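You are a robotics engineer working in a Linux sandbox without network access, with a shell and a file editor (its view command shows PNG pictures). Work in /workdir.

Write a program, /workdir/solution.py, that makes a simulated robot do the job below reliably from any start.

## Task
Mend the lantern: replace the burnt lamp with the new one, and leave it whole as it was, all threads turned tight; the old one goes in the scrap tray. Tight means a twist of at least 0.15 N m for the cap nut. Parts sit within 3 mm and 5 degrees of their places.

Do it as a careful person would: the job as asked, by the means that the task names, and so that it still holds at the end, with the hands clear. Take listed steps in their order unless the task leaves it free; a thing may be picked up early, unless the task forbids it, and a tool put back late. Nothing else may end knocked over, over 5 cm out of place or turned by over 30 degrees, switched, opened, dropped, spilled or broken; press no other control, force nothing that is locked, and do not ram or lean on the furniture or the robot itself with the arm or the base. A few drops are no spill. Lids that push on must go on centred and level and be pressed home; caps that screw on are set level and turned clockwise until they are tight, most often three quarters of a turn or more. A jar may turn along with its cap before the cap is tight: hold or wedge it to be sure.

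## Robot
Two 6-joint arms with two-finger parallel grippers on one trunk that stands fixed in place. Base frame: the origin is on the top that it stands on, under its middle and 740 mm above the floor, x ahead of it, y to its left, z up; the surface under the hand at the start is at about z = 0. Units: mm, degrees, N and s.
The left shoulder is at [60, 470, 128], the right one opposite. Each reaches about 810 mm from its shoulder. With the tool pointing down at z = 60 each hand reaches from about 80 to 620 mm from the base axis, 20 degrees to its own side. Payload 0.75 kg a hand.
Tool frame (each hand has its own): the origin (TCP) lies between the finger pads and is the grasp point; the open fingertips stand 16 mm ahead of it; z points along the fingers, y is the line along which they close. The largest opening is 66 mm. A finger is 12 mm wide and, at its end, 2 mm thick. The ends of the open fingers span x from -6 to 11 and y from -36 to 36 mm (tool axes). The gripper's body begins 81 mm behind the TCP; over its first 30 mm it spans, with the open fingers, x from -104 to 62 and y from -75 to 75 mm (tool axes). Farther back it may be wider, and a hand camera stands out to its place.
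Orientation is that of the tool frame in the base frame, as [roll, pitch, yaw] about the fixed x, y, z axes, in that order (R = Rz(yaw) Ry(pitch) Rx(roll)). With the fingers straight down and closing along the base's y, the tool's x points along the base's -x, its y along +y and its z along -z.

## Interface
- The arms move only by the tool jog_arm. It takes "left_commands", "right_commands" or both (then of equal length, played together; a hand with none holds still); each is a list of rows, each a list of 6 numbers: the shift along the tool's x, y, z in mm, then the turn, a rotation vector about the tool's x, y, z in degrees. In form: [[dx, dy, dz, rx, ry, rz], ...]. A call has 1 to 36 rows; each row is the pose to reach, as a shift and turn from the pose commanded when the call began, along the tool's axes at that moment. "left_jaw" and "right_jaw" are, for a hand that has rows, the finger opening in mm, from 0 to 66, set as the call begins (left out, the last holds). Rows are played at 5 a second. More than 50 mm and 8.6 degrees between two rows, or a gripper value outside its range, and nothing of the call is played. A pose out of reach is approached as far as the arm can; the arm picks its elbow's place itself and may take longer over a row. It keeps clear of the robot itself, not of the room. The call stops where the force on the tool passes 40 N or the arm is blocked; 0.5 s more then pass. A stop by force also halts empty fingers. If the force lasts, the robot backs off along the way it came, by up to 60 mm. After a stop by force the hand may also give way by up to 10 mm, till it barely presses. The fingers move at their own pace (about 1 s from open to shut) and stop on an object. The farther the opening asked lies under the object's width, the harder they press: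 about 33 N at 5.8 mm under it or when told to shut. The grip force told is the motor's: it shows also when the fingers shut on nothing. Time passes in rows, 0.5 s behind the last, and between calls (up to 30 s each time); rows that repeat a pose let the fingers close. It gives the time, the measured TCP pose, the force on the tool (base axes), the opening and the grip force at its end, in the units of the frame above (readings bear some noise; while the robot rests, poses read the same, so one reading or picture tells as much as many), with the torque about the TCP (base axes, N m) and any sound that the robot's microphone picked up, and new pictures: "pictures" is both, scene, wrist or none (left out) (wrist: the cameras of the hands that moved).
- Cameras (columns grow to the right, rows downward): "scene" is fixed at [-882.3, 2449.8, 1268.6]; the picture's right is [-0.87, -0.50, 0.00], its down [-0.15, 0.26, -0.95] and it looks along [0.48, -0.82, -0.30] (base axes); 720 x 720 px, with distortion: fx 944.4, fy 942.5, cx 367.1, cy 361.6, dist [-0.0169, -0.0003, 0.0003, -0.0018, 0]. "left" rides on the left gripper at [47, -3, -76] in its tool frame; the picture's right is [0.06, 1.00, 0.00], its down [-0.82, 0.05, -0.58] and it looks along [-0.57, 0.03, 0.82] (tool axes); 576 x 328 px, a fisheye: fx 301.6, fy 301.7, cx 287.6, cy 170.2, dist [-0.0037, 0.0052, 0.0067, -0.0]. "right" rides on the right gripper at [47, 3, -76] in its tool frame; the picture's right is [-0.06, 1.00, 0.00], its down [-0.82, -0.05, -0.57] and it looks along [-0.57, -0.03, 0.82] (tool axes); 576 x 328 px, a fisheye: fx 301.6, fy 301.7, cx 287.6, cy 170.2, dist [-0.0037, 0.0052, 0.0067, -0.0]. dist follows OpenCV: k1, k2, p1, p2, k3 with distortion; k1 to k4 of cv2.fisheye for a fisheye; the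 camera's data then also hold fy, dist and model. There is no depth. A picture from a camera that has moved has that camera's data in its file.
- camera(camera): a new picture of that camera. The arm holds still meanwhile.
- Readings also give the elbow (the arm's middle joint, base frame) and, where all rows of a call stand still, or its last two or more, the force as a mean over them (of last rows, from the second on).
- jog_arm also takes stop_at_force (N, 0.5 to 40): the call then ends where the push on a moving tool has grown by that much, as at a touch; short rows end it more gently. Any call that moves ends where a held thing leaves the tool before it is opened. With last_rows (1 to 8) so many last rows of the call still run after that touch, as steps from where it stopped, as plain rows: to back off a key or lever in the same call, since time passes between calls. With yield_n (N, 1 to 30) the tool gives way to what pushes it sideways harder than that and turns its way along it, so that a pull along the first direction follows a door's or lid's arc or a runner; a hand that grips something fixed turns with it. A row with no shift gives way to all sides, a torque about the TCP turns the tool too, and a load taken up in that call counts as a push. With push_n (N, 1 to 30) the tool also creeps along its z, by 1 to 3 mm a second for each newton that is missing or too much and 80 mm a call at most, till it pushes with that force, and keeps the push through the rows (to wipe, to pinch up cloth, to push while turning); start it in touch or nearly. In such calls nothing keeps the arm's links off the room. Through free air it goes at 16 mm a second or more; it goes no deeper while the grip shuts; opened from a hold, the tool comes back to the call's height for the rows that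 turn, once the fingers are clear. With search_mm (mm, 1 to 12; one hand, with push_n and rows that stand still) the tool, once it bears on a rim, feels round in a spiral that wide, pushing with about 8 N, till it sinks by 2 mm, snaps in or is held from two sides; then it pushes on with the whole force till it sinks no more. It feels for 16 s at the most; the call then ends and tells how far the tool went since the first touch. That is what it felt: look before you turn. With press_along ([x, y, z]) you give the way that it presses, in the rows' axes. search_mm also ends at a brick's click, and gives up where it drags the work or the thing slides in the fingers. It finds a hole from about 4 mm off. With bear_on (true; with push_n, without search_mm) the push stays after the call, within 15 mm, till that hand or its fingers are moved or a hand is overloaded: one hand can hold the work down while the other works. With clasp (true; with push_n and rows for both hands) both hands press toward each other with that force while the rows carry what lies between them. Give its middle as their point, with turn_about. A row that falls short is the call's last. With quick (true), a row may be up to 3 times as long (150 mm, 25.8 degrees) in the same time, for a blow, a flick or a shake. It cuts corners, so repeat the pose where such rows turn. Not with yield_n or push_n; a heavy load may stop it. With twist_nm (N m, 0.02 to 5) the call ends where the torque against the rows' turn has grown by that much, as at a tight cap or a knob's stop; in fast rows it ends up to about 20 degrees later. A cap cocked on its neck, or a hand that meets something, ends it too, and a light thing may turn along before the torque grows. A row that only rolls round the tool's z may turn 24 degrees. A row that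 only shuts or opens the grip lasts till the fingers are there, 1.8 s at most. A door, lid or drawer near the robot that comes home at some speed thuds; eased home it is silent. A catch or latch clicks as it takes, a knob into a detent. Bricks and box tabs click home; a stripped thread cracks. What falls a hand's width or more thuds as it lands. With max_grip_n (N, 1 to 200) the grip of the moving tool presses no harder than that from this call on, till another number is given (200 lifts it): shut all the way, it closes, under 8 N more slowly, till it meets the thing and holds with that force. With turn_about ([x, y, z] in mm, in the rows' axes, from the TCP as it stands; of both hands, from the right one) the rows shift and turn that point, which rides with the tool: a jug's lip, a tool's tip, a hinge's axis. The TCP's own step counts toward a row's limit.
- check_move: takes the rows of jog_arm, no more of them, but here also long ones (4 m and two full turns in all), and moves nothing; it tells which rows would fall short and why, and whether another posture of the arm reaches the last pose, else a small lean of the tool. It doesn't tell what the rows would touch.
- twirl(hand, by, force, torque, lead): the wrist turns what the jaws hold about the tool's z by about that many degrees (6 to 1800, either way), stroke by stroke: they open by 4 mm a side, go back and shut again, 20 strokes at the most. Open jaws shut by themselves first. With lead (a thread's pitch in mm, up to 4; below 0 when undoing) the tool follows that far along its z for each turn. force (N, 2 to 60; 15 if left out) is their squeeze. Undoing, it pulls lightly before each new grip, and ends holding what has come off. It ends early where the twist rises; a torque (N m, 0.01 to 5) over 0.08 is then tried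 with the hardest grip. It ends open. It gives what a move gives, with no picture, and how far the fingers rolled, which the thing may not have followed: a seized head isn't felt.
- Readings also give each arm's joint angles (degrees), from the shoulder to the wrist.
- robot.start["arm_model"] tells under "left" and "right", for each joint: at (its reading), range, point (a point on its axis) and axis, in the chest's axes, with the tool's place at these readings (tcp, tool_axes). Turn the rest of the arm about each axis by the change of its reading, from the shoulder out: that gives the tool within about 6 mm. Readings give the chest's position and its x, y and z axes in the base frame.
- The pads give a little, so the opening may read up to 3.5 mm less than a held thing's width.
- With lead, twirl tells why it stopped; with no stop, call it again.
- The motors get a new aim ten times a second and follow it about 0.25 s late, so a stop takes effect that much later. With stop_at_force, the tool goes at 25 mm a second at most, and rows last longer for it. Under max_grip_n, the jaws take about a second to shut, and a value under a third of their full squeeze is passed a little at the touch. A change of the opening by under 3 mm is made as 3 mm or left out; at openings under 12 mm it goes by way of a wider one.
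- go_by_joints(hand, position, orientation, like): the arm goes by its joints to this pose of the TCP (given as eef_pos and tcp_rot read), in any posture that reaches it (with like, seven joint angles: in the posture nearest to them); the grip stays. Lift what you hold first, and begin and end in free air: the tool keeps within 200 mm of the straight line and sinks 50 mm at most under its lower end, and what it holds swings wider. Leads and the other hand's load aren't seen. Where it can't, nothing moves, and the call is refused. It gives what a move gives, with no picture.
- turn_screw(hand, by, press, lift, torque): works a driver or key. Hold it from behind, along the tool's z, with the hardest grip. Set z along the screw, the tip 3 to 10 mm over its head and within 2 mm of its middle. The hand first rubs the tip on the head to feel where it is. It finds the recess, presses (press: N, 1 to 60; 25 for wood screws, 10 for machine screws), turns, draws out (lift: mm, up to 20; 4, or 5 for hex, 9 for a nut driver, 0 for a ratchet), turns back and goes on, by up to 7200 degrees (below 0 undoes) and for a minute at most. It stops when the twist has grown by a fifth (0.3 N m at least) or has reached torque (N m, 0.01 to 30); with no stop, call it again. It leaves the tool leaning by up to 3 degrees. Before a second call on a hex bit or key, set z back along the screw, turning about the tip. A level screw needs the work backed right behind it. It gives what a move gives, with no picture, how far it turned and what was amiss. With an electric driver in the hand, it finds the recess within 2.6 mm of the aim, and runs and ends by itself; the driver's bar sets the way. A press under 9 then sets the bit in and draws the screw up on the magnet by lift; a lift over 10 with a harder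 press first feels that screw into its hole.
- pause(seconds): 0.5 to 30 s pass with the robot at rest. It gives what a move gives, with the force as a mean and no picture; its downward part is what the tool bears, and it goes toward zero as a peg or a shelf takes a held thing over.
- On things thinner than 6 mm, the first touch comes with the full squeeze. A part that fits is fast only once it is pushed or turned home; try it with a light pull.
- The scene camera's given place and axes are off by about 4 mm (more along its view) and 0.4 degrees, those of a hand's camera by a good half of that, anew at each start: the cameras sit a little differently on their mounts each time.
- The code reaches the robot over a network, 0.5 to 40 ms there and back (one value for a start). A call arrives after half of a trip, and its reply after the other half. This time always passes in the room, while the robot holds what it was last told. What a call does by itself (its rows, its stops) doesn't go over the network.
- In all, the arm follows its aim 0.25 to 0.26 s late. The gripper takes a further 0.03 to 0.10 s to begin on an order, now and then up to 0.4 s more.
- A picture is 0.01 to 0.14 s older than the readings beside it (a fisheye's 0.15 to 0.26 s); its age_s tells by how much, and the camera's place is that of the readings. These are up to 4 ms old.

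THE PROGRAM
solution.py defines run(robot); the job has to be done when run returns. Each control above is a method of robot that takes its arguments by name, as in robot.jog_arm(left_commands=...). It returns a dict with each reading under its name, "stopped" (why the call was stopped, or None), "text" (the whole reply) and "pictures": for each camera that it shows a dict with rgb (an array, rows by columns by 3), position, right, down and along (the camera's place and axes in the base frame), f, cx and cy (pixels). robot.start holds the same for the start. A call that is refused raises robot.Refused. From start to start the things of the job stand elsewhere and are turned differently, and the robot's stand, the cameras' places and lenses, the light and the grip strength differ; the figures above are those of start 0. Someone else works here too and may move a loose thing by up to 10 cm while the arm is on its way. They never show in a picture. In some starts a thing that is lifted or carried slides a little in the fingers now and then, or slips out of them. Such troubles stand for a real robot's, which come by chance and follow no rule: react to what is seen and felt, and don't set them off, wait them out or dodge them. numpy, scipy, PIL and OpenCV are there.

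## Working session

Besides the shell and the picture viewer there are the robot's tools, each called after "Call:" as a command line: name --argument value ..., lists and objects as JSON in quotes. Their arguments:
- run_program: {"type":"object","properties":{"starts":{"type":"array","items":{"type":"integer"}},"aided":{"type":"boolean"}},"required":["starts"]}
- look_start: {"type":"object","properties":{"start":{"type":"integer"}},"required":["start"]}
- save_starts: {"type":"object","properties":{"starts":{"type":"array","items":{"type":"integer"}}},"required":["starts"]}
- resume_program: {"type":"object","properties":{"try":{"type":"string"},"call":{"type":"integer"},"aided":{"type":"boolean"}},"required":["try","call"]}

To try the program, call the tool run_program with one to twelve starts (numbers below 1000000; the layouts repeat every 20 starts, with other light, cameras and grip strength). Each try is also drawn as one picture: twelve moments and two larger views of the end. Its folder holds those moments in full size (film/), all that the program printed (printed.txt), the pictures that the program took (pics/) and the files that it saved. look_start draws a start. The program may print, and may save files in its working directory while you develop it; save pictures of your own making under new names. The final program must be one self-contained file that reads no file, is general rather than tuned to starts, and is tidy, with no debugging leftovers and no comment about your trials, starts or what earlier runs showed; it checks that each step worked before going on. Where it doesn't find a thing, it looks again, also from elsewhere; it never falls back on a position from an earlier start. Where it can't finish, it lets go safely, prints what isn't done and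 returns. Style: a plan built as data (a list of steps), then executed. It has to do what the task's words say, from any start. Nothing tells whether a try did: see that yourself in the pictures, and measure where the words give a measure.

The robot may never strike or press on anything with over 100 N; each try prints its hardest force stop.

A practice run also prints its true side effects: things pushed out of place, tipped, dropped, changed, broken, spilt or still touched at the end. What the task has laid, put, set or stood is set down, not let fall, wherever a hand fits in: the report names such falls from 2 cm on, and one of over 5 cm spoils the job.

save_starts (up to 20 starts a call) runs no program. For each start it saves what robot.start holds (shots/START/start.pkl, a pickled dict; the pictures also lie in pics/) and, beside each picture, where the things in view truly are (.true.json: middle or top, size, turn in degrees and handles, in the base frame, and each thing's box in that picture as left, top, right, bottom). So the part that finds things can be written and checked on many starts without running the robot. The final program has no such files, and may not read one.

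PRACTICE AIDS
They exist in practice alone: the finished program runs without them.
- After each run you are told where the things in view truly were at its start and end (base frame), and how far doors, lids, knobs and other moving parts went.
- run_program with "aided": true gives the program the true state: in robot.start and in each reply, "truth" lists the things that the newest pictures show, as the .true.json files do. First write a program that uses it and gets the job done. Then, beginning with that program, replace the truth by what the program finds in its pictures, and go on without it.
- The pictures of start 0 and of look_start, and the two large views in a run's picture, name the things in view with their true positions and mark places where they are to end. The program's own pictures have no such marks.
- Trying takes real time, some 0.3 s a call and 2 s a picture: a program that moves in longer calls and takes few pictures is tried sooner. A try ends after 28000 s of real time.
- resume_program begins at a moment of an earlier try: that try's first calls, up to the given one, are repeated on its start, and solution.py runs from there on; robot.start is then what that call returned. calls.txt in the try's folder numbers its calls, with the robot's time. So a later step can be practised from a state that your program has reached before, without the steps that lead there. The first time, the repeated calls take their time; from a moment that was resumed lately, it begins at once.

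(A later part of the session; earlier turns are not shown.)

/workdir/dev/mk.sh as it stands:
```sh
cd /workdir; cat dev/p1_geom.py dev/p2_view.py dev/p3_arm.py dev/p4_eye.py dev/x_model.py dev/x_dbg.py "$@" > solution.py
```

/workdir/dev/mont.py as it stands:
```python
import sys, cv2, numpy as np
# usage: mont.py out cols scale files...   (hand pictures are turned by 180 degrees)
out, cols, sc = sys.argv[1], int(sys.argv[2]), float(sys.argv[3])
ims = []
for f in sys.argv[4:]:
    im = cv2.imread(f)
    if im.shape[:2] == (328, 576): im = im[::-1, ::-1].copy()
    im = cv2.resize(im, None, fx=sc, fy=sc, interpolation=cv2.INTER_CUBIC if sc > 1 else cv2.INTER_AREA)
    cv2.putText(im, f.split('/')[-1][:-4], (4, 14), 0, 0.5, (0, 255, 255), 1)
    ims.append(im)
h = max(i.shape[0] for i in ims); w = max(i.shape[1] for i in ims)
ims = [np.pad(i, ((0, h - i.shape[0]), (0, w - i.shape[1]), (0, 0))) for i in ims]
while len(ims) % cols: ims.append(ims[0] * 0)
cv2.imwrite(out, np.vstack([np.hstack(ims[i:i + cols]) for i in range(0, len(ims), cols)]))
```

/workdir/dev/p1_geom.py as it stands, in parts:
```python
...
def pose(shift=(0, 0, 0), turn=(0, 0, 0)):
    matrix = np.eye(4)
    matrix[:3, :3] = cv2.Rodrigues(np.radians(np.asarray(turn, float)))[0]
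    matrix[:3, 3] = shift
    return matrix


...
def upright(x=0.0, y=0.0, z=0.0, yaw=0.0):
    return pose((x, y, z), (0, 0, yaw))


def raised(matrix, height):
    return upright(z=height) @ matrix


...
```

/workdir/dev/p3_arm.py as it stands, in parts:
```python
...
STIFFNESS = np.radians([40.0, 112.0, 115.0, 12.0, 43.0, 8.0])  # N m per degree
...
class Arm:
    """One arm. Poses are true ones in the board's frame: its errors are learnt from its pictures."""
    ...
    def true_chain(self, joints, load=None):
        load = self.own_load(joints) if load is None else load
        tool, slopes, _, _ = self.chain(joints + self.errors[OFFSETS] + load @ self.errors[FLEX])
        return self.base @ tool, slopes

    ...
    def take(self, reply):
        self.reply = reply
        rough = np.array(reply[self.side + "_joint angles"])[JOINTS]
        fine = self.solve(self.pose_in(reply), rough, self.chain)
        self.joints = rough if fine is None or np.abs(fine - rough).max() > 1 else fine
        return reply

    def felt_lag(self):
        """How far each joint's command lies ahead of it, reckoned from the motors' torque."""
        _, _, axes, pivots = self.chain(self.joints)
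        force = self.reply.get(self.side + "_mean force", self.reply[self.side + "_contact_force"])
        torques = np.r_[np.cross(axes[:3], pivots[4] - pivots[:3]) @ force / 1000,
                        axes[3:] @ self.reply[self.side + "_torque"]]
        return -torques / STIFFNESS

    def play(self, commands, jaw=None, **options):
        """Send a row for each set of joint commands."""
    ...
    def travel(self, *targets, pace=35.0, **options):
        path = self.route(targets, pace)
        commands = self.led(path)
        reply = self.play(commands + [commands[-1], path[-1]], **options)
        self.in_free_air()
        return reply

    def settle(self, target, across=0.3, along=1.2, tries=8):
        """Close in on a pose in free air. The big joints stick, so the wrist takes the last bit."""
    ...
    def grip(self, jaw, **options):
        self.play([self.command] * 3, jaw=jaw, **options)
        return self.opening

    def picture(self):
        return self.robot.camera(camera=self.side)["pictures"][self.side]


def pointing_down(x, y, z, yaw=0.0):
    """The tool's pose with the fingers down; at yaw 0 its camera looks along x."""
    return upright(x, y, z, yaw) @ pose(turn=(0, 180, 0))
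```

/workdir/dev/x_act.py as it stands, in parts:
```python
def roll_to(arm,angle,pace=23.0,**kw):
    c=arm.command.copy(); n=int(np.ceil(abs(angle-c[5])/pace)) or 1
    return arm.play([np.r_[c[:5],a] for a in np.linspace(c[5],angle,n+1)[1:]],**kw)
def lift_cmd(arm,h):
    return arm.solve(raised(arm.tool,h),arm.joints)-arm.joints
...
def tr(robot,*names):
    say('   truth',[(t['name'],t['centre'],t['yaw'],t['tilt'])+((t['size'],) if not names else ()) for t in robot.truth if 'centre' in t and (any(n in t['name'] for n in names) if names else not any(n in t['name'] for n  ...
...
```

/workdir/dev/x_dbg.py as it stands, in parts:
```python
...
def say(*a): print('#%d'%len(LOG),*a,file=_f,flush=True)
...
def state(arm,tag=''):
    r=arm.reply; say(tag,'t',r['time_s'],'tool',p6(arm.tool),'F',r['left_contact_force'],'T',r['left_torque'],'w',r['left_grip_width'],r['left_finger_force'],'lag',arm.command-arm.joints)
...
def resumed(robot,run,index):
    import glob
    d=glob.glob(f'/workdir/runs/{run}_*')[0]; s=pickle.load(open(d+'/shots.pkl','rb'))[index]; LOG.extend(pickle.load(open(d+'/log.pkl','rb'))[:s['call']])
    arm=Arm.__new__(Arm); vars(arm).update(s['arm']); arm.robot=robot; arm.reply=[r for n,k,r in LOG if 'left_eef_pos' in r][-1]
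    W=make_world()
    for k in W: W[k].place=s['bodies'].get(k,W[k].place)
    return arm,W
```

View /workdir/tmp/a.png

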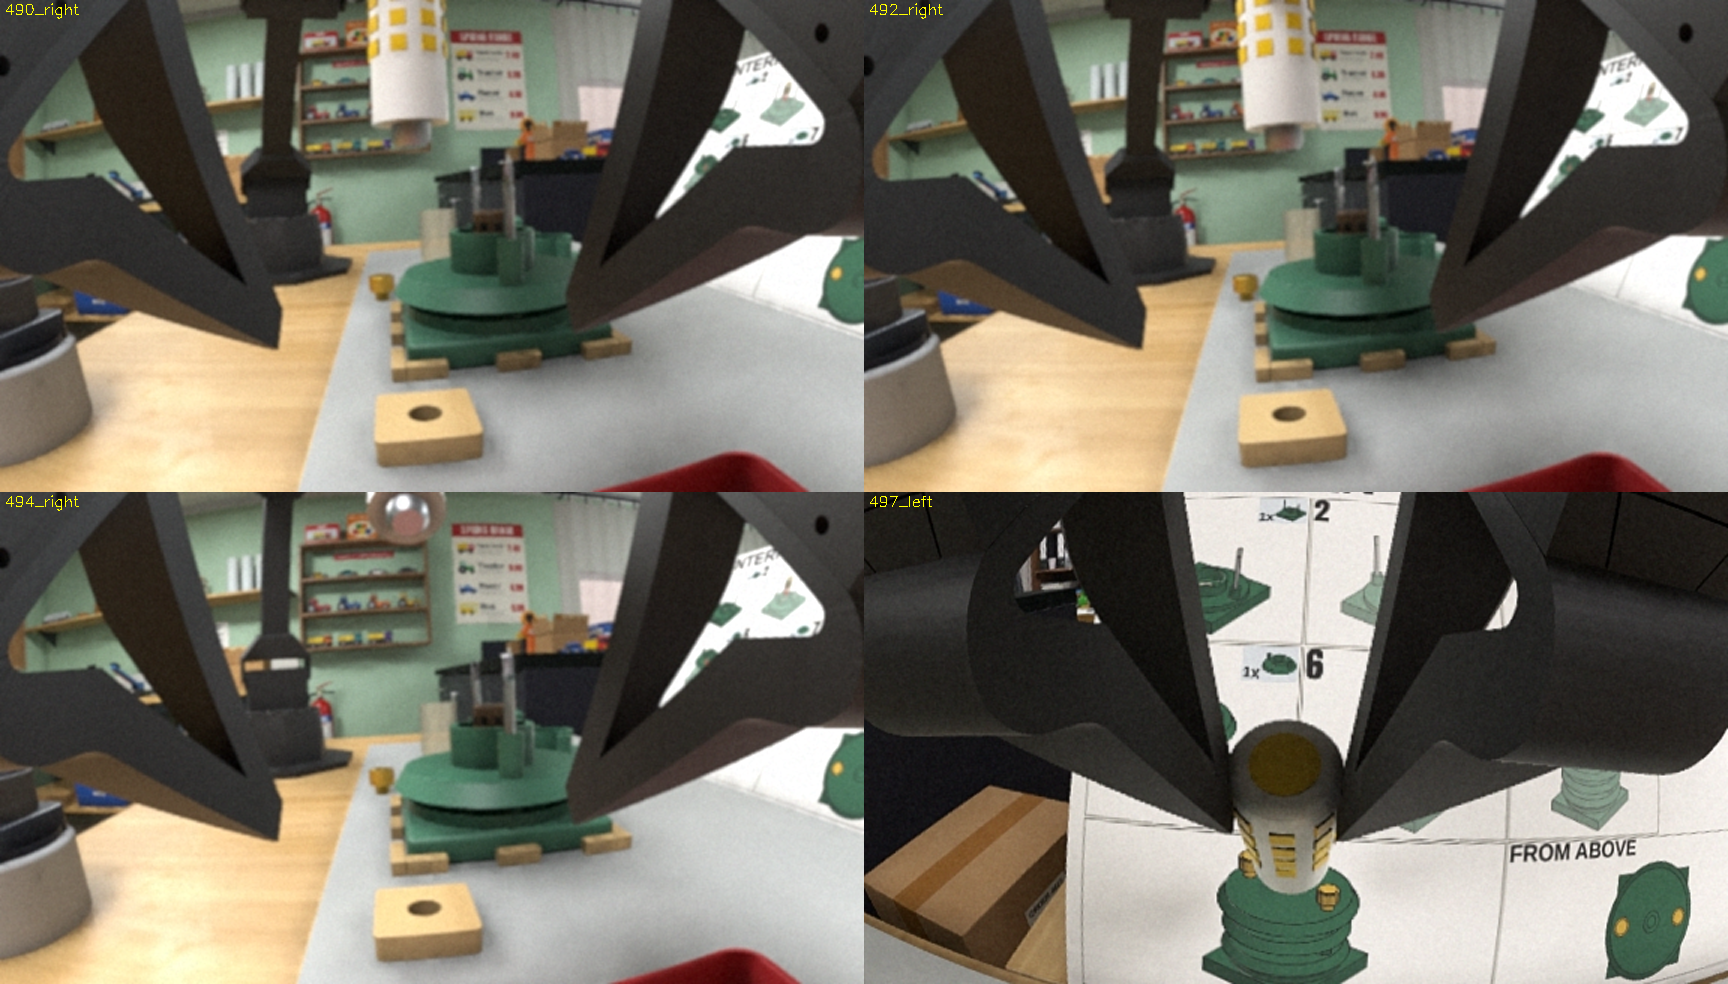

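```bash
cd /workdir && cat > dev/e9.py <<'E'
def experiment(robot):
    arm,W=resumed(robot,'010',17)
    st=pickle.load(open('/workdir/shots/4/start.pkl','rb')); robot.start=st; right=Arm(robot,'right'); right.take(arm.reply); right.command=right.joints+right.felt_lag()
    right.travel(upright(235,-130,150,90)@pose(turn=(0,-50,0))@pointing_down(0,0,0),upright(235,-45,105,90)@pose(turn=(0,-50,0))@pointing_down(0,0,0))
    arm.travel(upright(-55,-150,235,-90)@pose(turn=(0,-15,0))@pointing_down(0,0,0,90), upright(-55,-150,215,-90)@pose(turn=(0,-15,0))@pointing_down(0,0,0,90))
    right.play([right.command]); right.picture()
    right.travel(upright(235,-130,150,90)@pose(turn=(0,-50,0))@pointing_down(0,0,0),pointing_down(250,-420,260))
    T=pointing_down(-55,-125,85,-90); arm.travel(raised(T,60),raised(T,12)); arm.settle(raised(T,12)); arm.travel(T,pace=4); arm.grip(50); arm.travel(raised(T,150),jaw=66)
    for x,y,z in ((215,50,170),(215,-50,170),(200,0,130),(200,-100,130)):
        arm.travel(upright(x,y,z,0)@pose(turn=(0,-45,0))@pointing_down(0,0,0)); arm.play([arm.command]); arm.picture()
E
sh dev/mk.sh dev/x_act.py dev/e9.py
```

```text
(no output)
```

Call:
resume_program --try "010_start4" --call 432 --aided true

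```text
start 4: the program ran to its end; ended at 756 s after 29 calls; force stops 0; side effects: none; picture: runs/012_start4/film.png
truly, at the start (base frame, mm): louvre ring middle [290.0, 110.0, 65.0], turned -90.0 degrees; louvre ring middle [290.0, 110.0, 93.0], turned -90.0 degrees; lantern hood middle [290.0, 110.0, 126.0], turned -90.0 degrees; new lamp middle [235.0, -15.0, 51.0], turned -90.0 degrees; cap nut middle [290.0, 158.0, 126.0], turned -90.0 degrees; cap nut middle [290.0, 62.0, 126.0], turned -90.0 degrees; scrap tray top [265.0, -150.0, 18.0], turned -90.0 degrees; lantern base middle [290.0, 110.0, 70.0], turned -90.0 degrees; lantern repair board middle [350.0, 110.0, 13.0], turned -90.0 degrees; scrap tray middle [265.0, -150.0, 28.0], turned -90.0 degrees; lantern leaflet middle [620.0, 110.0, 133.0], turned -90.0 degrees
truly, at the end (base frame, mm): lens tube middle [280.0, 349.0, 50.0], turned -90.0 degrees; louvre ring middle [291.0, 109.0, 65.0], turned -90.0 degrees; louvre ring middle [397.0, 299.0, 33.0], turned -90.0 degrees; lantern hood middle [399.0, 448.0, 39.0], turned -90.0 degrees; new lamp middle [235.0, -16.0, 51.0], turned -100.0 degrees; cap nut middle [214.0, 222.0, 25.0], turned 113.0 degrees; cap nut middle [283.0, 210.0, 25.0], turned 158.0 degrees; burnt lamp middle [291.0, 109.0, 65.0], turned 56.0 degrees; scrap tray top [265.0, -150.0, 18.0], turned -90.0 degrees; lantern leaflet middle [620.0, 110.0, 133.0], turned -90.0 degrees; lantern repair board middle [350.0, 110.0, 13.0], turned -90.0 degrees; lantern base middle [291.0, 109.0, 70.0], turned -90.0 degrees; scrap tray middle [265.0, -150.0, 28.0], turned -90.0 degrees
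```

```bash
cd /workdir; tail -5 runs/012_start4/dbg.txt; F=($(ls runs/012_start4/pics/*.png | tail -5)); python3 dev/mont.py tmp/a.png 2 1.5 ${F[0]} ${F[1]} ${F[2]} ${F[3]}
```

```text
(no output)
```

View /workdir/tmp/a.png

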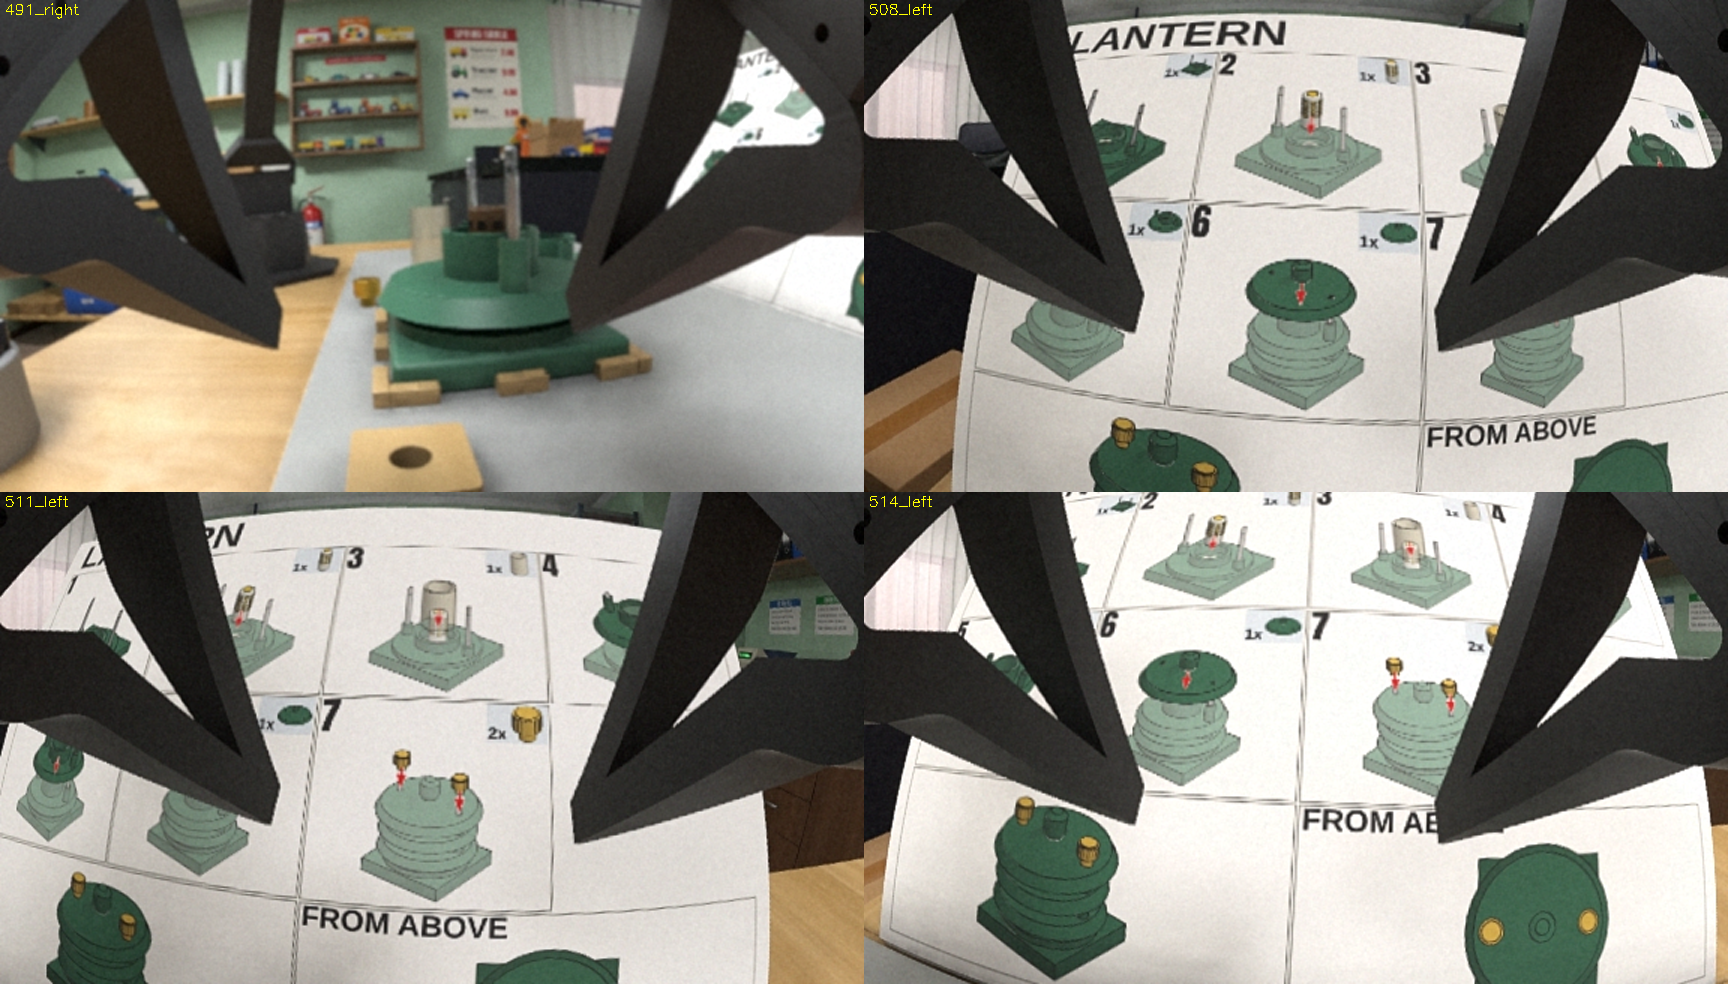

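```bash
cd /workdir && cat > dev/e10.py <<'E'
def experiment(robot):
    arm,W=resumed(robot,'009',20)
    T=pointing_down(0,0,99,-90); arm.travel(T,pace=8)
    arm.settle(T,across=0.6); arm.grip(0,max_grip_n=200); state(arm,'gripped')
    c=arm.command.copy(); d=lift_cmd(arm,10)/10
    for h in (3,6,8,10,12,14,16,18):
        arm.play([c+d*h]*4); state(arm,'pull %d'%h); say(arm.reply.get('left_mean force')); arm.picture(); tr(robot,'burnt','base')
    for k in range(2):
        arm.take(robot.pause(seconds=5)); state(arm,'wait'); arm.picture(); tr(robot,'burnt','base')
    if arm.reply['left_contact_force'][2]>-6: return
    arm.play([c+d*10,c+d*5,c,c]); state(arm,'back')
    for a in (20,40,60,90):
        roll_to(arm,arm.command[5]+a*.8,pace=8); state(arm,'roll'); arm.picture(); tr(robot,'burnt','base')
    for a in (20,40,60,90):
        roll_to(arm,arm.command[5]-a*1.2,pace=8); state(arm,'roll back'); arm.picture(); tr(robot,'burnt','base')
E
sh dev/mk.sh dev/x_act.py dev/e10.py
```

```text
(no output)
```

Call:
resume_program --try "009_start4" --call 322 --aided true

```text
start 4: the program ran to its end; ended at 587 s after 47 calls; force stops 0; side effects: ln burnt is still touched; picture: runs/013_start4/film.png
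truly, at the start (base frame, mm): louvre ring middle [290.0, 110.0, 65.0], turned -90.0 degrees; louvre ring middle [290.0, 110.0, 93.0], turned -90.0 degrees; lantern hood middle [290.0, 110.0, 126.0], turned -90.0 degrees; new lamp middle [235.0, -15.0, 51.0], turned -90.0 degrees; cap nut middle [290.0, 158.0, 126.0], turned -90.0 degrees; cap nut middle [290.0, 62.0, 126.0], turned -90.0 degrees; scrap tray top [265.0, -150.0, 18.0], turned -90.0 degrees; lantern base middle [290.0, 110.0, 70.0], turned -90.0 degrees; lantern repair board middle [350.0, 110.0, 13.0], turned -90.0 degrees; scrap tray middle [265.0, -150.0, 28.0], turned -90.0 degrees; lantern leaflet middle [620.0, 110.0, 133.0], turned -90.0 degrees
truly, at the end (base frame, mm): lens tube middle [280.0, 349.0, 50.0], turned -90.0 degrees; louvre ring middle [290.0, 110.0, 65.0], turned -90.0 degrees; louvre ring middle [397.0, 299.0, 33.0], turned -90.0 degrees; lantern hood middle [399.0, 448.0, 39.0], turned -90.0 degrees; new lamp middle [235.0, -15.0, 51.0], turned -90.0 degrees; cap nut middle [214.0, 222.0, 25.0], turned 113.0 degrees; cap nut middle [283.0, 210.0, 25.0], turned 158.0 degrees; burnt lamp middle [290.0, 110.0, 65.0], turned -116.0 degrees; scrap tray top [265.0, -150.0, 18.0], turned -90.0 degrees; lantern base middle [290.0, 110.0, 70.0], turned -90.0 degrees; lantern repair board middle [350.0, 110.0, 13.0], turned -90.0 degrees; scrap tray middle [265.0, -150.0, 28.0], turned -90.0 degrees; lantern leaflet middle [620.0, 110.0, 133.0], turned -90.0 degrees
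```

```bash
cd /workdir && tr -s ' ' < runs/013_start4/dbg.txt | sed "s/{'board.*}//" | grep -v " look " | cut -c1-200
```

```text
#332 gripped t 548.4 tool [ -0.1 -0.93 99.03 -0.12 -0.27 -90.02] F [-0.1, -1.0, 1.2] T [-0.03, -0.06, 0.0] w 21.7 30.2 lag [-0.12 -0.01 0.04 0.1 0.1 -0.13]
#333 pull 3 t 549.7 tool [ -0.11 -0.82 99.02 -0.02 -0.28 -90.02] F [1.9, -2.9, -4.4] T [-0.27, -0.26, 0.0] w 21.7 29.5 lag [-0.07 -0.21 -0.26 0.01 0.55 -0.06]
#333 [1.88, -2.7, -4.13]
#334 truth [('burnt lamp', [290.0, 110.0, 65.0], -90.0, 0), ('lantern base', [290.0, 110.0, 70.0], -90.0, 0)]
#335 pull 6 t 551.0 tool [ -0.69 -0.11 99.33 0.08 -0.48 -90.11] F [1.3, -2.2, -11.0] T [-0.3, -0.31, 0.0] w 21.7 29.9 lag [-0.1 -0.35 -0.59 0.03 0.8 0. ]
#335 [1.22, -2.33, -9.22]
#336 truth [('burnt lamp', [290.0, 110.0, 65.0], -90.0, 0), ('lantern base', [290.0, 110.0, 70.0], -90.0, 0)]
#337 pull 8 t 552.4 tool [ -0.68 0.3 99.62 0.18 -0.58 -90.01] F [1.2, -1.4, -11.8] T [-0.34, -0.23, -0.02] w 21.7 29.7 lag [-0.05 -0.48 -0.74 0. 0.95 -0.05]
#337 [1.29, -1.67, -11.79]
#338 truth [('burnt lamp', [290.0, 111.0, 65.0], -90.0, 0), ('lantern base', [290.0, 111.0, 70.0], -90.0, 0)]
#339 pull 10 t 553.7 tool [ -0.57 0.6 99.83 0.18 -0.68 -90.01] F [2.6, -2.7, -13.1] T [-0.34, -0.23, 0.01] w 21.7 30.0 lag [-0.04 -0.6 -0.92 0.06 1.16 -0.06]
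#339 [1.79, -2.0, -12.38]
#340 truth [('burnt lamp', [290.0, 111.0, 65.0], -90.0, 1), ('lantern base', [290.0, 111.0, 71.0], -90.0, 1)]
#341 pull 12 t 555.0 tool [ -0.65 1.61 100.83 0.38 -0.98 -89.99] F [1.1, -0.8, -14.5] T [-0.39, -0.24, -0.01] w 21.7 30.3 lag [ 0.02 -0.73 -0.93 0.06 0.94 -0.01]
#341 [1.65, -2.07, -13.33]
#342 truth [('burnt lamp', [290.0, 112.0, 66.0], -90.0, 2), ('lantern base', [290.0, 112.0, 72.0], -90.0, 1)]
#343 pull 14 t 556.4 tool [ -0.64 2.12 101.33 0.48 -1.18 -89.98] F [1.9, -3.1, -14.2] T [-0.38, -0.22, -0.02] w 21.7 30.5 lag [ 0.05 -0.88 -1. 0.08 0.94 -0. ]
#343 [1.83, -1.69, -14.09]
#344 truth [('burnt lamp', [290.0, 112.0, 67.0], -90.0, 2), ('lantern base', [290.0, 112.0, 72.0], -90.0, 2)]
#345 pull 16 t 557.7 tool [ -0.62 3.03 102.13 0.68 -1.38 -89.86] F [0.2, -1.9, -14.3] T [-0.37, -0.21, 0.0] w 21.7 30.5 lag [ 0.15 -0.99 -1.08 0.02 0.86 0. ]
#345 [0.93, -0.86, -14.86]
#346 truth [('burnt lamp', [290.0, 113.0, 68.0], -90.0, 3), ('lantern base', [290.0, 113.0, 73.0], -90.0, 3)]
#347 pull 18 t 559.1 tool [ -0.61 3.44 102.53 0.78 -1.48 -89.86] F [1.6, -2.2, -14.8] T [-0.32, -0.26, -0.01] w 21.7 29.9 lag [ 0.19 -1.12 -1.22 -0.01 0.98 0.05]
#347 [1.75, -1.97, -15.36]
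#348 truth [('burnt lamp', [290.0, 113.0, 68.0], -89.0, 3), ('lantern base', [290.0, 113.0, 73.0], -90.0, 3)]
#349 wait t 564.6 tool [ -0.89 4.24 103.53 0.88 -1.68 -89.84] F [0.5, -0.1, -15.9] T [-0.25, -0.2, 0.0] w 21.7 30.3 lag [ 0.21 -1.05 -1.13 0.02 0.6 0.04]
#350 truth [('burnt lamp', [289.0, 113.0, 69.0], -89.0, 4), ('lantern base', [289.0, 114.0, 74.0], -90.0, 4)]
#351 wait t 570.1 tool [ -0.89 4.34 103.63 0.88 -1.69 -89.84] F [0.1, 0.8, -16.8] T [-0.23, -0.21, 0.04] w 21.7 29.9 lag [ 0.21 -1.03 -1.14 0.02 0.59 0.05]
#352 truth [('burnt lamp', [289.0, 113.0, 69.0], -89.0, 4), ('lantern base', [289.0, 114.0, 74.0], -90.0, 4)]
#353 back t 571.5 tool [ -0.79 -0.4 99.71 0.18 -0.38 -90.11] F [4.0, -7.5, 6.1] T [0.25, 0.22, -0.01] w 21.5 29.6 lag [-0.07 0.02 0.13 -0.11 -0.27 0.09]
#354 roll t 572.4 tool [ -0.69 -0.73 99.55 -0.24 -0.4 -75.02] F [1.3, -0.9, 0.3] T [-0.18, -0.08, -0.06] w 21.5 30.1 lag [-0.24 0.09 -0. 0.25 0. 0.69]
#355 truth [('burnt lamp', [290.0, 110.0, 65.0], -82.0, 0), ('lantern base', [290.0, 110.0, 70.0], -90.0, 0)]
#356 roll t 573.7 tool [ -0.48 -0.33 99.45 -0.24 -0.52 -43.21] F [2.3, -2.3, 3.9] T [0.19, 0.17, -0.08] w 21.5 30.5 lag [-0.22 0.08 -0.01 0.27 -0.08 0.9 ]
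#357 truth [('burnt lamp', [290.0, 110.0, 65.0], -70.0, 0), ('lantern base', [290.0, 110.0, 70.0], -90.0, 0)]
#358 roll t 575.5 tool [-0.09 -0.03 99.05 -0.26 -0.49 4.89] F [1.3, -2.1, 4.5] T [0.22, 0.19, -0.08] w 21.5 29.7 lag [-0.16 0.11 -0.13 0.21 0.1 0.88]
#359 truth [('burnt lamp', [290.0, 110.0, 65.0], -51.0, 0), ('lantern base', [290.0, 110.0, 70.0], -90.0, 0)]
#360 roll t 578.0 tool [-0.98 -0.64 99.27 -0.31 -0.56 77.08] F [-1.8, 0.9, -0.5] T [0.05, 0.0, -0.12] w 21.5 30.1 lag [-0.38 0.09 -0.06 0.33 0.11 0.43]
#361 truth [('burnt lamp', [290.0, 110.0, 65.0], -27.0, 0), ('lantern base', [290.0, 110.0, 70.0], -90.0, 0)]
#362 roll back t 579.2 tool [-0.99 -0.42 99.24 -0.02 -0.47 55.28] F [-0.1, 1.0, 1.0] T [-0.14, -0.03, 0.11] w 21.7 29.5 lag [-0.21 0.08 -0.06 -0.01 0.01 -1.49]
#363 truth [('burnt lamp', [290.0, 110.0, 65.0], -36.0, 0), ('lantern base', [290.0, 110.0, 70.0], -90.0, 0)]
#364 roll back t 580.9 tool [-1.09 -0.12 98.84 -0.07 -0.52 7.49] F [1.3, -1.1, 4.8] T [0.16, 0.14, 0.18] w 21.5 30.1 lag [-0.22 0.1 -0.16 0.06 0.01 -1.73]
#365 truth [('burnt lamp', [290.0, 110.0, 65.0], -52.0, 0), ('lantern base', [290.0, 110.0, 70.0], -90.0, 0)]
#366 roll back t 583.2 tool [ -0.7 -0.12 98.83 -0.04 -0.42 -64.72] F [-2.4, 3.5, 0.2] T [-0.11, 0.11, 0.11] w 21.5 30.3 lag [-0.13 0.07 -0.11 0.07 0.01 -1.44]
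#367 truth [('burnt lamp', [290.0, 110.0, 65.0], -78.0, 0), ('lantern base', [290.0, 110.0, 70.0], -90.0, 0)]
#368 roll back t 586.6 tool [ 0.49 0.18 98.63 0.01 -0.31 -172.21] F [-0.1, -0.9, -2.8] T [0.15, -0.01, 0.24] w 21.5 30.0 lag [ 0.04 0.01 -0.07 0.05 0.21 -1.77]
#369 truth [('burnt lamp', [290.0, 110.0, 65.0], -116.0, 0), ('lantern base', [290.0, 110.0, 70.0], -90.0, 0)]
```

```bash
cd /workdir; cat > dev/e10.py <<'E'
def experiment(robot):
    arm,W=resumed(robot,'009',20)
    T=pointing_down(0,0,99,-90); arm.travel(T,pace=8)
    arm.settle(T,across=0.6); arm.grip(0,max_grip_n=200); state(arm,'gripped')
    c=arm.command.copy(); d=lift_cmd(arm,10)/10
    for h in (5,8,11):
        for k in range(3):
            arm.play([c+d*h+np.r_[0,0,0,0,0,a] for a in 25*np.sin(np.arange(1,31)/30*2*np.pi)]); state(arm,'pull %d'%h); arm.picture(); tr(robot,'burnt','base')
E
sh dev/mk.sh dev/x_act.py dev/e10.py
```

```text
(no output)
```

Call:
resume_program --try "009_start4" --call 322 --aided true

```text
start 4: the program ran to its end; ended at 605 s after 28 calls; force stops 0; side effects: ln burnt is still touched; picture: runs/014_start4/film.png
truly, at the start (base frame, mm): louvre ring middle [290.0, 110.0, 65.0], turned -90.0 degrees; louvre ring middle [290.0, 110.0, 93.0], turned -90.0 degrees; lantern hood middle [290.0, 110.0, 126.0], turned -90.0 degrees; new lamp middle [235.0, -15.0, 51.0], turned -90.0 degrees; cap nut middle [290.0, 158.0, 126.0], turned -90.0 degrees; cap nut middle [290.0, 62.0, 126.0], turned -90.0 degrees; scrap tray top [265.0, -150.0, 18.0], turned -90.0 degrees; lantern base middle [290.0, 110.0, 70.0], turned -90.0 degrees; lantern repair board middle [350.0, 110.0, 13.0], turned -90.0 degrees; scrap tray middle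 [265.0, -150.0, 28.0], turned -90.0 degrees; lantern leaflet middle [620.0, 110.0, 133.0], turned -90.0 degrees
truly, at the end (base frame, mm): lens tube middle [280.0, 348.0, 50.0], turned -90.0 degrees; louvre ring middle [291.0, 109.0, 65.0], turned -90.0 degrees; louvre ring middle [397.0, 298.0, 33.0], turned -90.0 degrees; lantern hood middle [399.0, 448.0, 39.0], turned -90.0 degrees; new lamp middle [235.0, -15.0, 51.0], turned -90.0 degrees; cap nut middle [214.0, 221.0, 25.0], turned 113.0 degrees; cap nut middle [283.0, 210.0, 25.0], turned 158.0 degrees; burnt lamp middle [287.0, 106.0, 67.0], turned -102.0 degrees; scrap tray top [265.0, -150.0, 18.0], turned -90.0 degrees; lantern base middle [290.0, 109.0, 70.0], turned -90.0 degrees; lantern repair board middle [350.0, 110.0, 13.0], turned -90.0 degrees; scrap tray middle [265.0, -150.0, 28.0], turned -90.0 degrees; lantern leaflet middle [620.0, 110.0, 133.0], turned -90.0 degrees
```

```bash
cd /workdir && tr -s ' ' < runs/014_start4/dbg.txt | sed "s/{'board.*}//" | grep -v " look " | cut -c1-200
```

```text
#332 gripped t 548.3 tool [ -0.02 0.2 97.61 0.19 -0.38 -90.02] F [-2.4, 3.7, 0.4] T [-0.22, -0.19, -0.04] w 21.7 30.0 lag [-0.01 -0.29 0.22 0.05 -0.32 0. ]
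#333 pull 5 t 554.9 tool [ -0.28 2.93 98.21 0.49 -0.91 -90.9 ] F [-0.8, 1.2, -4.3] T [-0.23, -0.21, -0.09] w 21.5 30.1 lag [ 0.14 -0.5 -0.34 0.09 -0.15 1.02]
#334 truth [('burnt lamp', [290.0, 110.0, 65.0], -89.0, 0), ('lantern base', [290.0, 110.0, 70.0], -90.0, 0)]
#335 pull 5 t 561.4 tool [ 1. 10.59 98.54 1.06 -2.37 -91.54] F [-3.8, 10.8, 5.9] T [-0.02, -0.12, -0.32] w 17.3 29.8 lag [ 0.7 -0.42 -0.43 0.43 -1.66 2.13]
#336 truth [('burnt lamp', [291.0, 109.0, 65.0], -90.0, 0), ('lantern base', [290.0, 109.0, 70.0], -90.0, 0)]
#337 >> jog_arm heard: pop | stops so far: 1 | stopped in row 20 (left hand): the arm was blocked (hand on something outside); the commanded pose is now the measured one
#337 pull 5 t 565.9 tool [ 2.63 10.42 101.74 1.41 -0.92 -92.18] F [1.8, -2.0, 1.0] T [-0.1, -0.13, -0.01] w 0.0 23.6 lag [ 0.21 -0.02 0.27 0.24 0.21 0.11]
#338 truth [('burnt lamp', [291.0, 106.0, 67.0], -95.0, 7), ('lantern base', [291.0, 110.0, 70.0], -90.0, 0)]
#339 >> jog_arm stops so far: 1
#339 pull 8 t 572.5 tool [ 3.86 4.18 106.15 -0.12 -0.49 -89.49] F [-3.2, 7.7, -1.2] T [-0.12, -0.09, -0.03] w 0.0 23.7 lag [ 0.57 0.02 -0.13 0.38 -0.2 -0.06]
#340 truth [('burnt lamp', [291.0, 104.0, 67.0], -102.0, 13), ('lantern base', [291.0, 109.0, 70.0], -90.0, 0)]
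#341 >> jog_arm stops so far: 1
#341 pull 8 t 579.0 tool [ 5.65 3.15 108.15 -0.33 -0.19 -89.38] F [1.7, -0.5, 1.9] T [0.05, 0.07, 0.0] w 0.0 23.6 lag [ 0.69 0.04 0.25 0.39 -0.23 -0.05]
#342 truth [('burnt lamp', [287.0, 106.0, 68.0], -105.0, 11), ('lantern base', [291.0, 109.0, 70.0], -90.0, 0)]
#343 >> jog_arm stops so far: 1
#343 pull 8 t 585.6 tool [ 5.75 2.75 108.35 -0.33 -0.19 -89.28] F [0.6, 2.8, 1.1] T [0.09, 0.16, 0.0] w 0.0 23.5 lag [ 0.67 -0.02 0.37 0.39 -0.3 -0.17]
#344 truth [('burnt lamp', [287.0, 106.0, 68.0], -105.0, 11), ('lantern base', [291.0, 109.0, 70.0], -90.0, 0)]
#345 >> jog_arm stops so far: 1
#345 pull 11 t 592.1 tool [ 5.77 3.05 109.76 -0.33 -0.29 -89.27] F [3.4, -1.3, 0.2] T [0.13, 0.13, 0.01] w 0.0 23.4 lag [ 0.67 -0.13 0.22 0.45 -0.11 -0.19]
#346 truth [('burnt lamp', [287.0, 106.0, 68.0], -104.0, 10), ('lantern base', [291.0, 109.0, 70.0], -90.0, 0)]
#347 >> jog_arm stops so far: 1
#347 pull 11 t 598.7 tool [ 5.48 3.35 110.16 -0.33 -0.38 -89.07] F [2.5, -2.1, -1.0] T [0.16, 0.13, -0.04] w 0.0 23.5 lag [ 0.64 -0.08 0.23 0.51 -0.25 -0.45]
#348 truth [('burnt lamp', [287.0, 106.0, 68.0], -104.0, 10), ('lantern base', [290.0, 109.0, 70.0], -90.0, 0)]
#349 >> jog_arm stops so far: 1
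#349 pull 11 t 605.2 tool [ 5.37 2.75 110.55 -0.23 -0.19 -89.37] F [-1.0, 4.1, -0.5] T [-0.08, -0.01, -0.01] w 0.0 23.8 lag [ 0.67 -0.07 0.29 0.31 -0.22 -0.05]
#350 truth [('burnt lamp', [287.0, 106.0, 67.0], -102.0, 10), ('lantern base', [290.0, 109.0, 70.0], -90.0, 0)]
```

```bash
cd /workdir; cat >> dev/x_act.py <<'E'
def force_cmd(arm,F,M=(0,0,0)):
    tool,slopes=arm.true_chain(arm.joints); R=tool[:3,:3]
    return (np.degrees(slopes[:3].T@(R.T@np.array(F,float)))/1000+slopes[3:].T@(R.T@np.array(M,float)))/STIFFNESS
E
cat > dev/e10.py <<'E'
def experiment(robot):
    arm,W=resumed(robot,'009',20)
    T=pointing_down(0,0,99,-90); arm.travel(T,pace=8)
    arm.settle(T,across=0.6); arm.grip(0,max_grip_n=200); state(arm,'gripped'); say(list(arm.reply))
    c=arm.command.copy()
    for f in (0,1,2,3,4,5,6,7,8,9,10,12):
        r=arm.play([c+force_cmd(arm,(f,0,5))]*3); state(arm,'side %d'%f); arm.picture(); tr(robot,'burnt','base')
        if 'pop' in r['text']: say({k:v for k,v in r.items() if 'left' not in k and 'right' not in k and k not in('truth','text')}); break
    arm.play([c]*3); arm.picture(); tr(robot,'burnt','base')
E
sh dev/mk.sh dev/x_act.py dev/e10.py
```

```text
(no output)
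```

Call:
resume_program --try "009_start4" --call 322 --aided true

```text
start 4: the program ran to its end; ended at 560 s after 33 calls; force stops 0; side effects: ln base was pushed out of place; ln burnt is still touched; picture: runs/015_start4/film.png
truly, at the start (base frame, mm): louvre ring middle [290.0, 110.0, 65.0], turned -90.0 degrees; louvre ring middle [290.0, 110.0, 93.0], turned -90.0 degrees; lantern hood middle [290.0, 110.0, 126.0], turned -90.0 degrees; new lamp middle [235.0, -15.0, 51.0], turned -90.0 degrees; cap nut middle [290.0, 158.0, 126.0], turned -90.0 degrees; cap nut middle [290.0, 62.0, 126.0], turned -90.0 degrees; scrap tray top [265.0, -150.0, 18.0], turned -90.0 degrees; lantern base middle [290.0, 110.0, 70.0], turned -90.0 degrees; lantern repair board middle [350.0, 110.0, 13.0], turned -90.0 degrees; scrap tray middle [265.0, -150.0, 28.0], turned -90.0 degrees; lantern leaflet middle [620.0, 110.0, 133.0], turned -90.0 degrees
truly, at the end (base frame, mm): lens tube middle [280.0, 349.0, 50.0], turned -90.0 degrees; louvre ring middle [300.0, 110.0, 76.0], turned -90.0 degrees; louvre ring middle [397.0, 299.0, 33.0], turned -90.0 degrees; lantern hood middle [399.0, 448.0, 39.0], turned -90.0 degrees; new lamp middle [235.0, -15.0, 51.0], turned -90.0 degrees; cap nut middle [214.0, 222.0, 25.0], turned 113.0 degrees; cap nut middle [284.0, 210.0, 25.0], turned 158.0 degrees; burnt lamp middle [300.0, 110.0, 76.0], turned -91.0 degrees; scrap tray top [265.0, -150.0, 18.0], turned -90.0 degrees; lantern base middle [301.0, 110.0, 81.0], turned -90.0 degrees; lantern repair board middle [350.0, 110.0, 13.0], turned -90.0 degrees; scrap tray middle [265.0, -150.0, 28.0], turned -90.0 degrees; lantern leaflet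 middle [620.0, 110.0, 133.0], turned -90.0 degrees
r(robot,'burnt','base')
    ~~~~~~~~^^^^^^^
  File "solution.py", line 489, in play
    reply = self.take(self.robot.jog_arm(**arguments, **options))
                      ~~~~~~~~~~~~~~~~~~^^^^^^^^^^^^^^^^^^^^^^^^
  File "solution.py", line 669, in f
    res=getattr(s._r,n)(**kw); LOG.append((n,kw,{k:v for k,v in res.items() if k!='pictures'}))
           ~~~~~~~~~~~~^^
Refused: row 1 steps farther than a row can; nothing moved
```

```bash
cd /workdir && cat > dev/d.sh <<'E'
d=$(ls -d /workdir/runs/${1:-}* | tail -1); echo $d; tr -s ' ' < $d/dbg.txt | sed "s/{'board.*}//" | cut -c1-${2:-200}
E
sh dev/d.sh
```

```text
/workdir/runs/015_start4
#330 gripped t 545.8 tool [ -0.18 0.8 99.03 0.18 -0.68 -90.21] F [-4.4, 5.6, 0.0] T [-0.1, -0.13, 0.01] w 21.5 29.7 lag [ 0.01 -0.07 0.02 0.07 -0.33 0.2 ]
#330 ['stopped', 'text', 'time_s', 'left_eef_pos', 'left_tcp_rot', 'left_contact_force', 'left_mean force', 'left_torque', 'left_grip_width', 'left_finger_force', 'left_joint angles', 'left_elbow', 'r
#331 side 0 t 546.9 tool [ -0.18 0.8 99.13 0.18 -0.68 -90.21] F [-1.8, 2.9, -10.0] T [-0.05, 0.02, 0.02] w 21.5 30.0 lag [ 0.01 -1.15 -0.67 0.06 -0.33 0.2 ]
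#332 truth [('burnt lamp', [290.0, 110.0, 65.0], -90.0, 0), ('lantern base', [290.0, 110.0, 70.0], -90.0, 0)]
#333 side 1 t 548.0 tool [ 0.15 0.86 99.18 -0.32 -0.97 -90.21] F [-3.4, 5.2, -9.4] T [-0.2, 0.18, 0.04] w 21.7 30.0 lag [-0.73 -1.17 -0.73 -0.1 -0.46 -0.23]
#334 truth [('burnt lamp', [291.0, 110.0, 65.0], -90.0, 0), ('lantern base', [291.0, 110.0, 70.0], -90.0, 0)]
#335 side 2 t 549.2 tool [ 0.64 0.96 99.38 -0.32 -0.98 -90.31] F [-2.3, -3.2, -6.0] T [0.14, 0.47, 0.05] w 21.7 29.9 lag [-1.18 -1.2 -0.74 -0.91 -0.65 -0.07]
#336 truth [('burnt lamp', [291.0, 110.0, 65.0], -90.0, 0), ('lantern base', [291.0, 110.0, 70.0], -90.0, 0)]
#337 side 3 t 550.3 tool [ 0.75 0.95 99.49 -0.42 -0.98 -90.41] F [-6.3, 0.0, -5.9] T [-0.04, 0.47, 0.1] w 21.7 30.3 lag [-1.72 -1.18 -0.84 -1.59 -0.75 -0.03]
#338 truth [('burnt lamp', [291.0, 110.0, 65.0], -90.0, 0), ('lantern base', [291.0, 110.0, 70.0], -90.0, 0)]
#339 side 4 t 551.5 tool [ 0.78 0.81 99.75 -0.93 -1.27 -90.82] F [-10.1, 2.6, -6.8] T [-0.28, 0.49, 0.09] w 21.7 30.1 lag [-2.52 -1.18 -0.89 -1.75 -0.92 -0.11]
#340 truth [('burnt lamp', [291.0, 110.0, 65.0], -90.0, 0), ('lantern base', [291.0, 110.0, 70.0], -90.0, 0)]
#341 side 5 t 552.6 tool [ 0.89 1. 99.87 -1.13 -1.36 -91.02] F [-12.2, 2.6, -7.1] T [-0.34, 0.52, 0.08] w 21.7 29.8 lag [-3.11 -1.15 -1.01 -2.34 -1.03 -0.06]
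#342 truth [('burnt lamp', [291.0, 110.0, 65.0], -91.0, 1), ('lantern base', [291.0, 110.0, 71.0], -90.0, 0)]
#343 side 6 t 553.8 tool [ 1.2 0.87 100.31 -1.54 -1.45 -91.43] F [-12.2, -4.2, -1.7] T [-0.01, 0.88, 0.08] w 21.9 29.6 lag [-3.78 -1.09 -1.1 -2.72 -1.08 0.05]
#344 truth [('burnt lamp', [291.0, 110.0, 66.0], -91.0, 1), ('lantern base', [291.0, 110.0, 71.0], -90.0, 1)]
#345 side 7 t 554.9 tool [ 1.71 0.74 100.74 -1.85 -1.53 -91.84] F [-14.4, -2.6, -0.9] T [0.01, 0.92, 0.09] w 22.0 30.2 lag [-4.39 -1.08 -1.12 -3.22 -1.2 0.26]
#346 truth [('burnt lamp', [292.0, 110.0, 66.0], -91.0, 1), ('lantern base', [292.0, 110.0, 71.0], -90.0, 1)]
#347 side 8 t 556.1 tool [ 2.92 0.71 102.07 -2.26 -1.51 -92.34] F [-18.0, -1.2, -4.1] T [-0.04, 1.0, 0.11] w 22.2 29.7 lag [-4.92 -0.98 -1.1 -3.67 -1.31 0.63]
#348 truth [('burnt lamp', [292.0, 110.0, 67.0], -91.0, 2), ('lantern base', [292.0, 110.0, 72.0], -90.0, 2)]
#349 side 9 t 557.2 tool [ 4.35 0.57 103.53 -2.77 -1.68 -92.46] F [-21.1, 0.7, -3.4] T [-0.33, 0.98, 0.1] w 22.4 29.8 lag [-5.53 -0.99 -0.91 -3.92 -1.61 0.47]
#350 truth [('burnt lamp', [293.0, 110.0, 68.0], -91.0, 3), ('lantern base', [294.0, 110.0, 73.0], -90.0, 3)]
#351 side 10 t 558.3 tool [ 6.36 0.81 105.59 -3.57 -1.54 -92.67] F [-22.8, 0.8, -1.8] T [-0.3, 0.95, 0.05] w 23.2 30.1 lag [-6.08 -0.69 -1.05 -4.12 -1.45 0.43]
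#352 truth [('burnt lamp', [295.0, 110.0, 70.0], -91.0, 5), ('lantern base', [295.0, 110.0, 75.0], -90.0, 5)]
#353 side 12 t 559.5 tool [ 13.98 0.75 112.74 -5.66 -0.99 -93.28] F [-21.0, -2.6, 2.0] T [-0.02, 1.04, 0.13] w 24.3 30.3 lag [-6.94 -0.06 -0.83 -4.13 -1.2 0.71]
#354 truth [('burnt lamp', [300.0, 110.0, 76.0], -91.0, 11), ('lantern base', [301.0, 110.0, 81.0], -90.0, 11)]
#354 Traceback (most recent call last):
 File "solution.py", line 702, in run
 try: experiment(Spy(robot))
 ~~~~~~~~~~^^^^^^^^^^^^
 File "solution.py", line 761, in experiment
 arm.play([c]*3); arm.picture(); tr(robot,'burnt','base')
 ~~~~~~~~^^^^^^^
 File "solution.py", line 489, in play
 reply = self.take(self.robot.jog_arm(**arguments, **options))
 ~~~~~~~~~~~~~~~~~~^^^^^^^^^^^^^^^^^^^^^^^^
 File "solution.py", line 669, in f
 res=getattr(s._r,n)(**kw); LOG.append((n,kw,{k:v for k,v in res.items() if k!='pictures'}))
 ~~~~~~~~~~~~^^
Refused: row 1 steps farther than a row can; nothing moved
```

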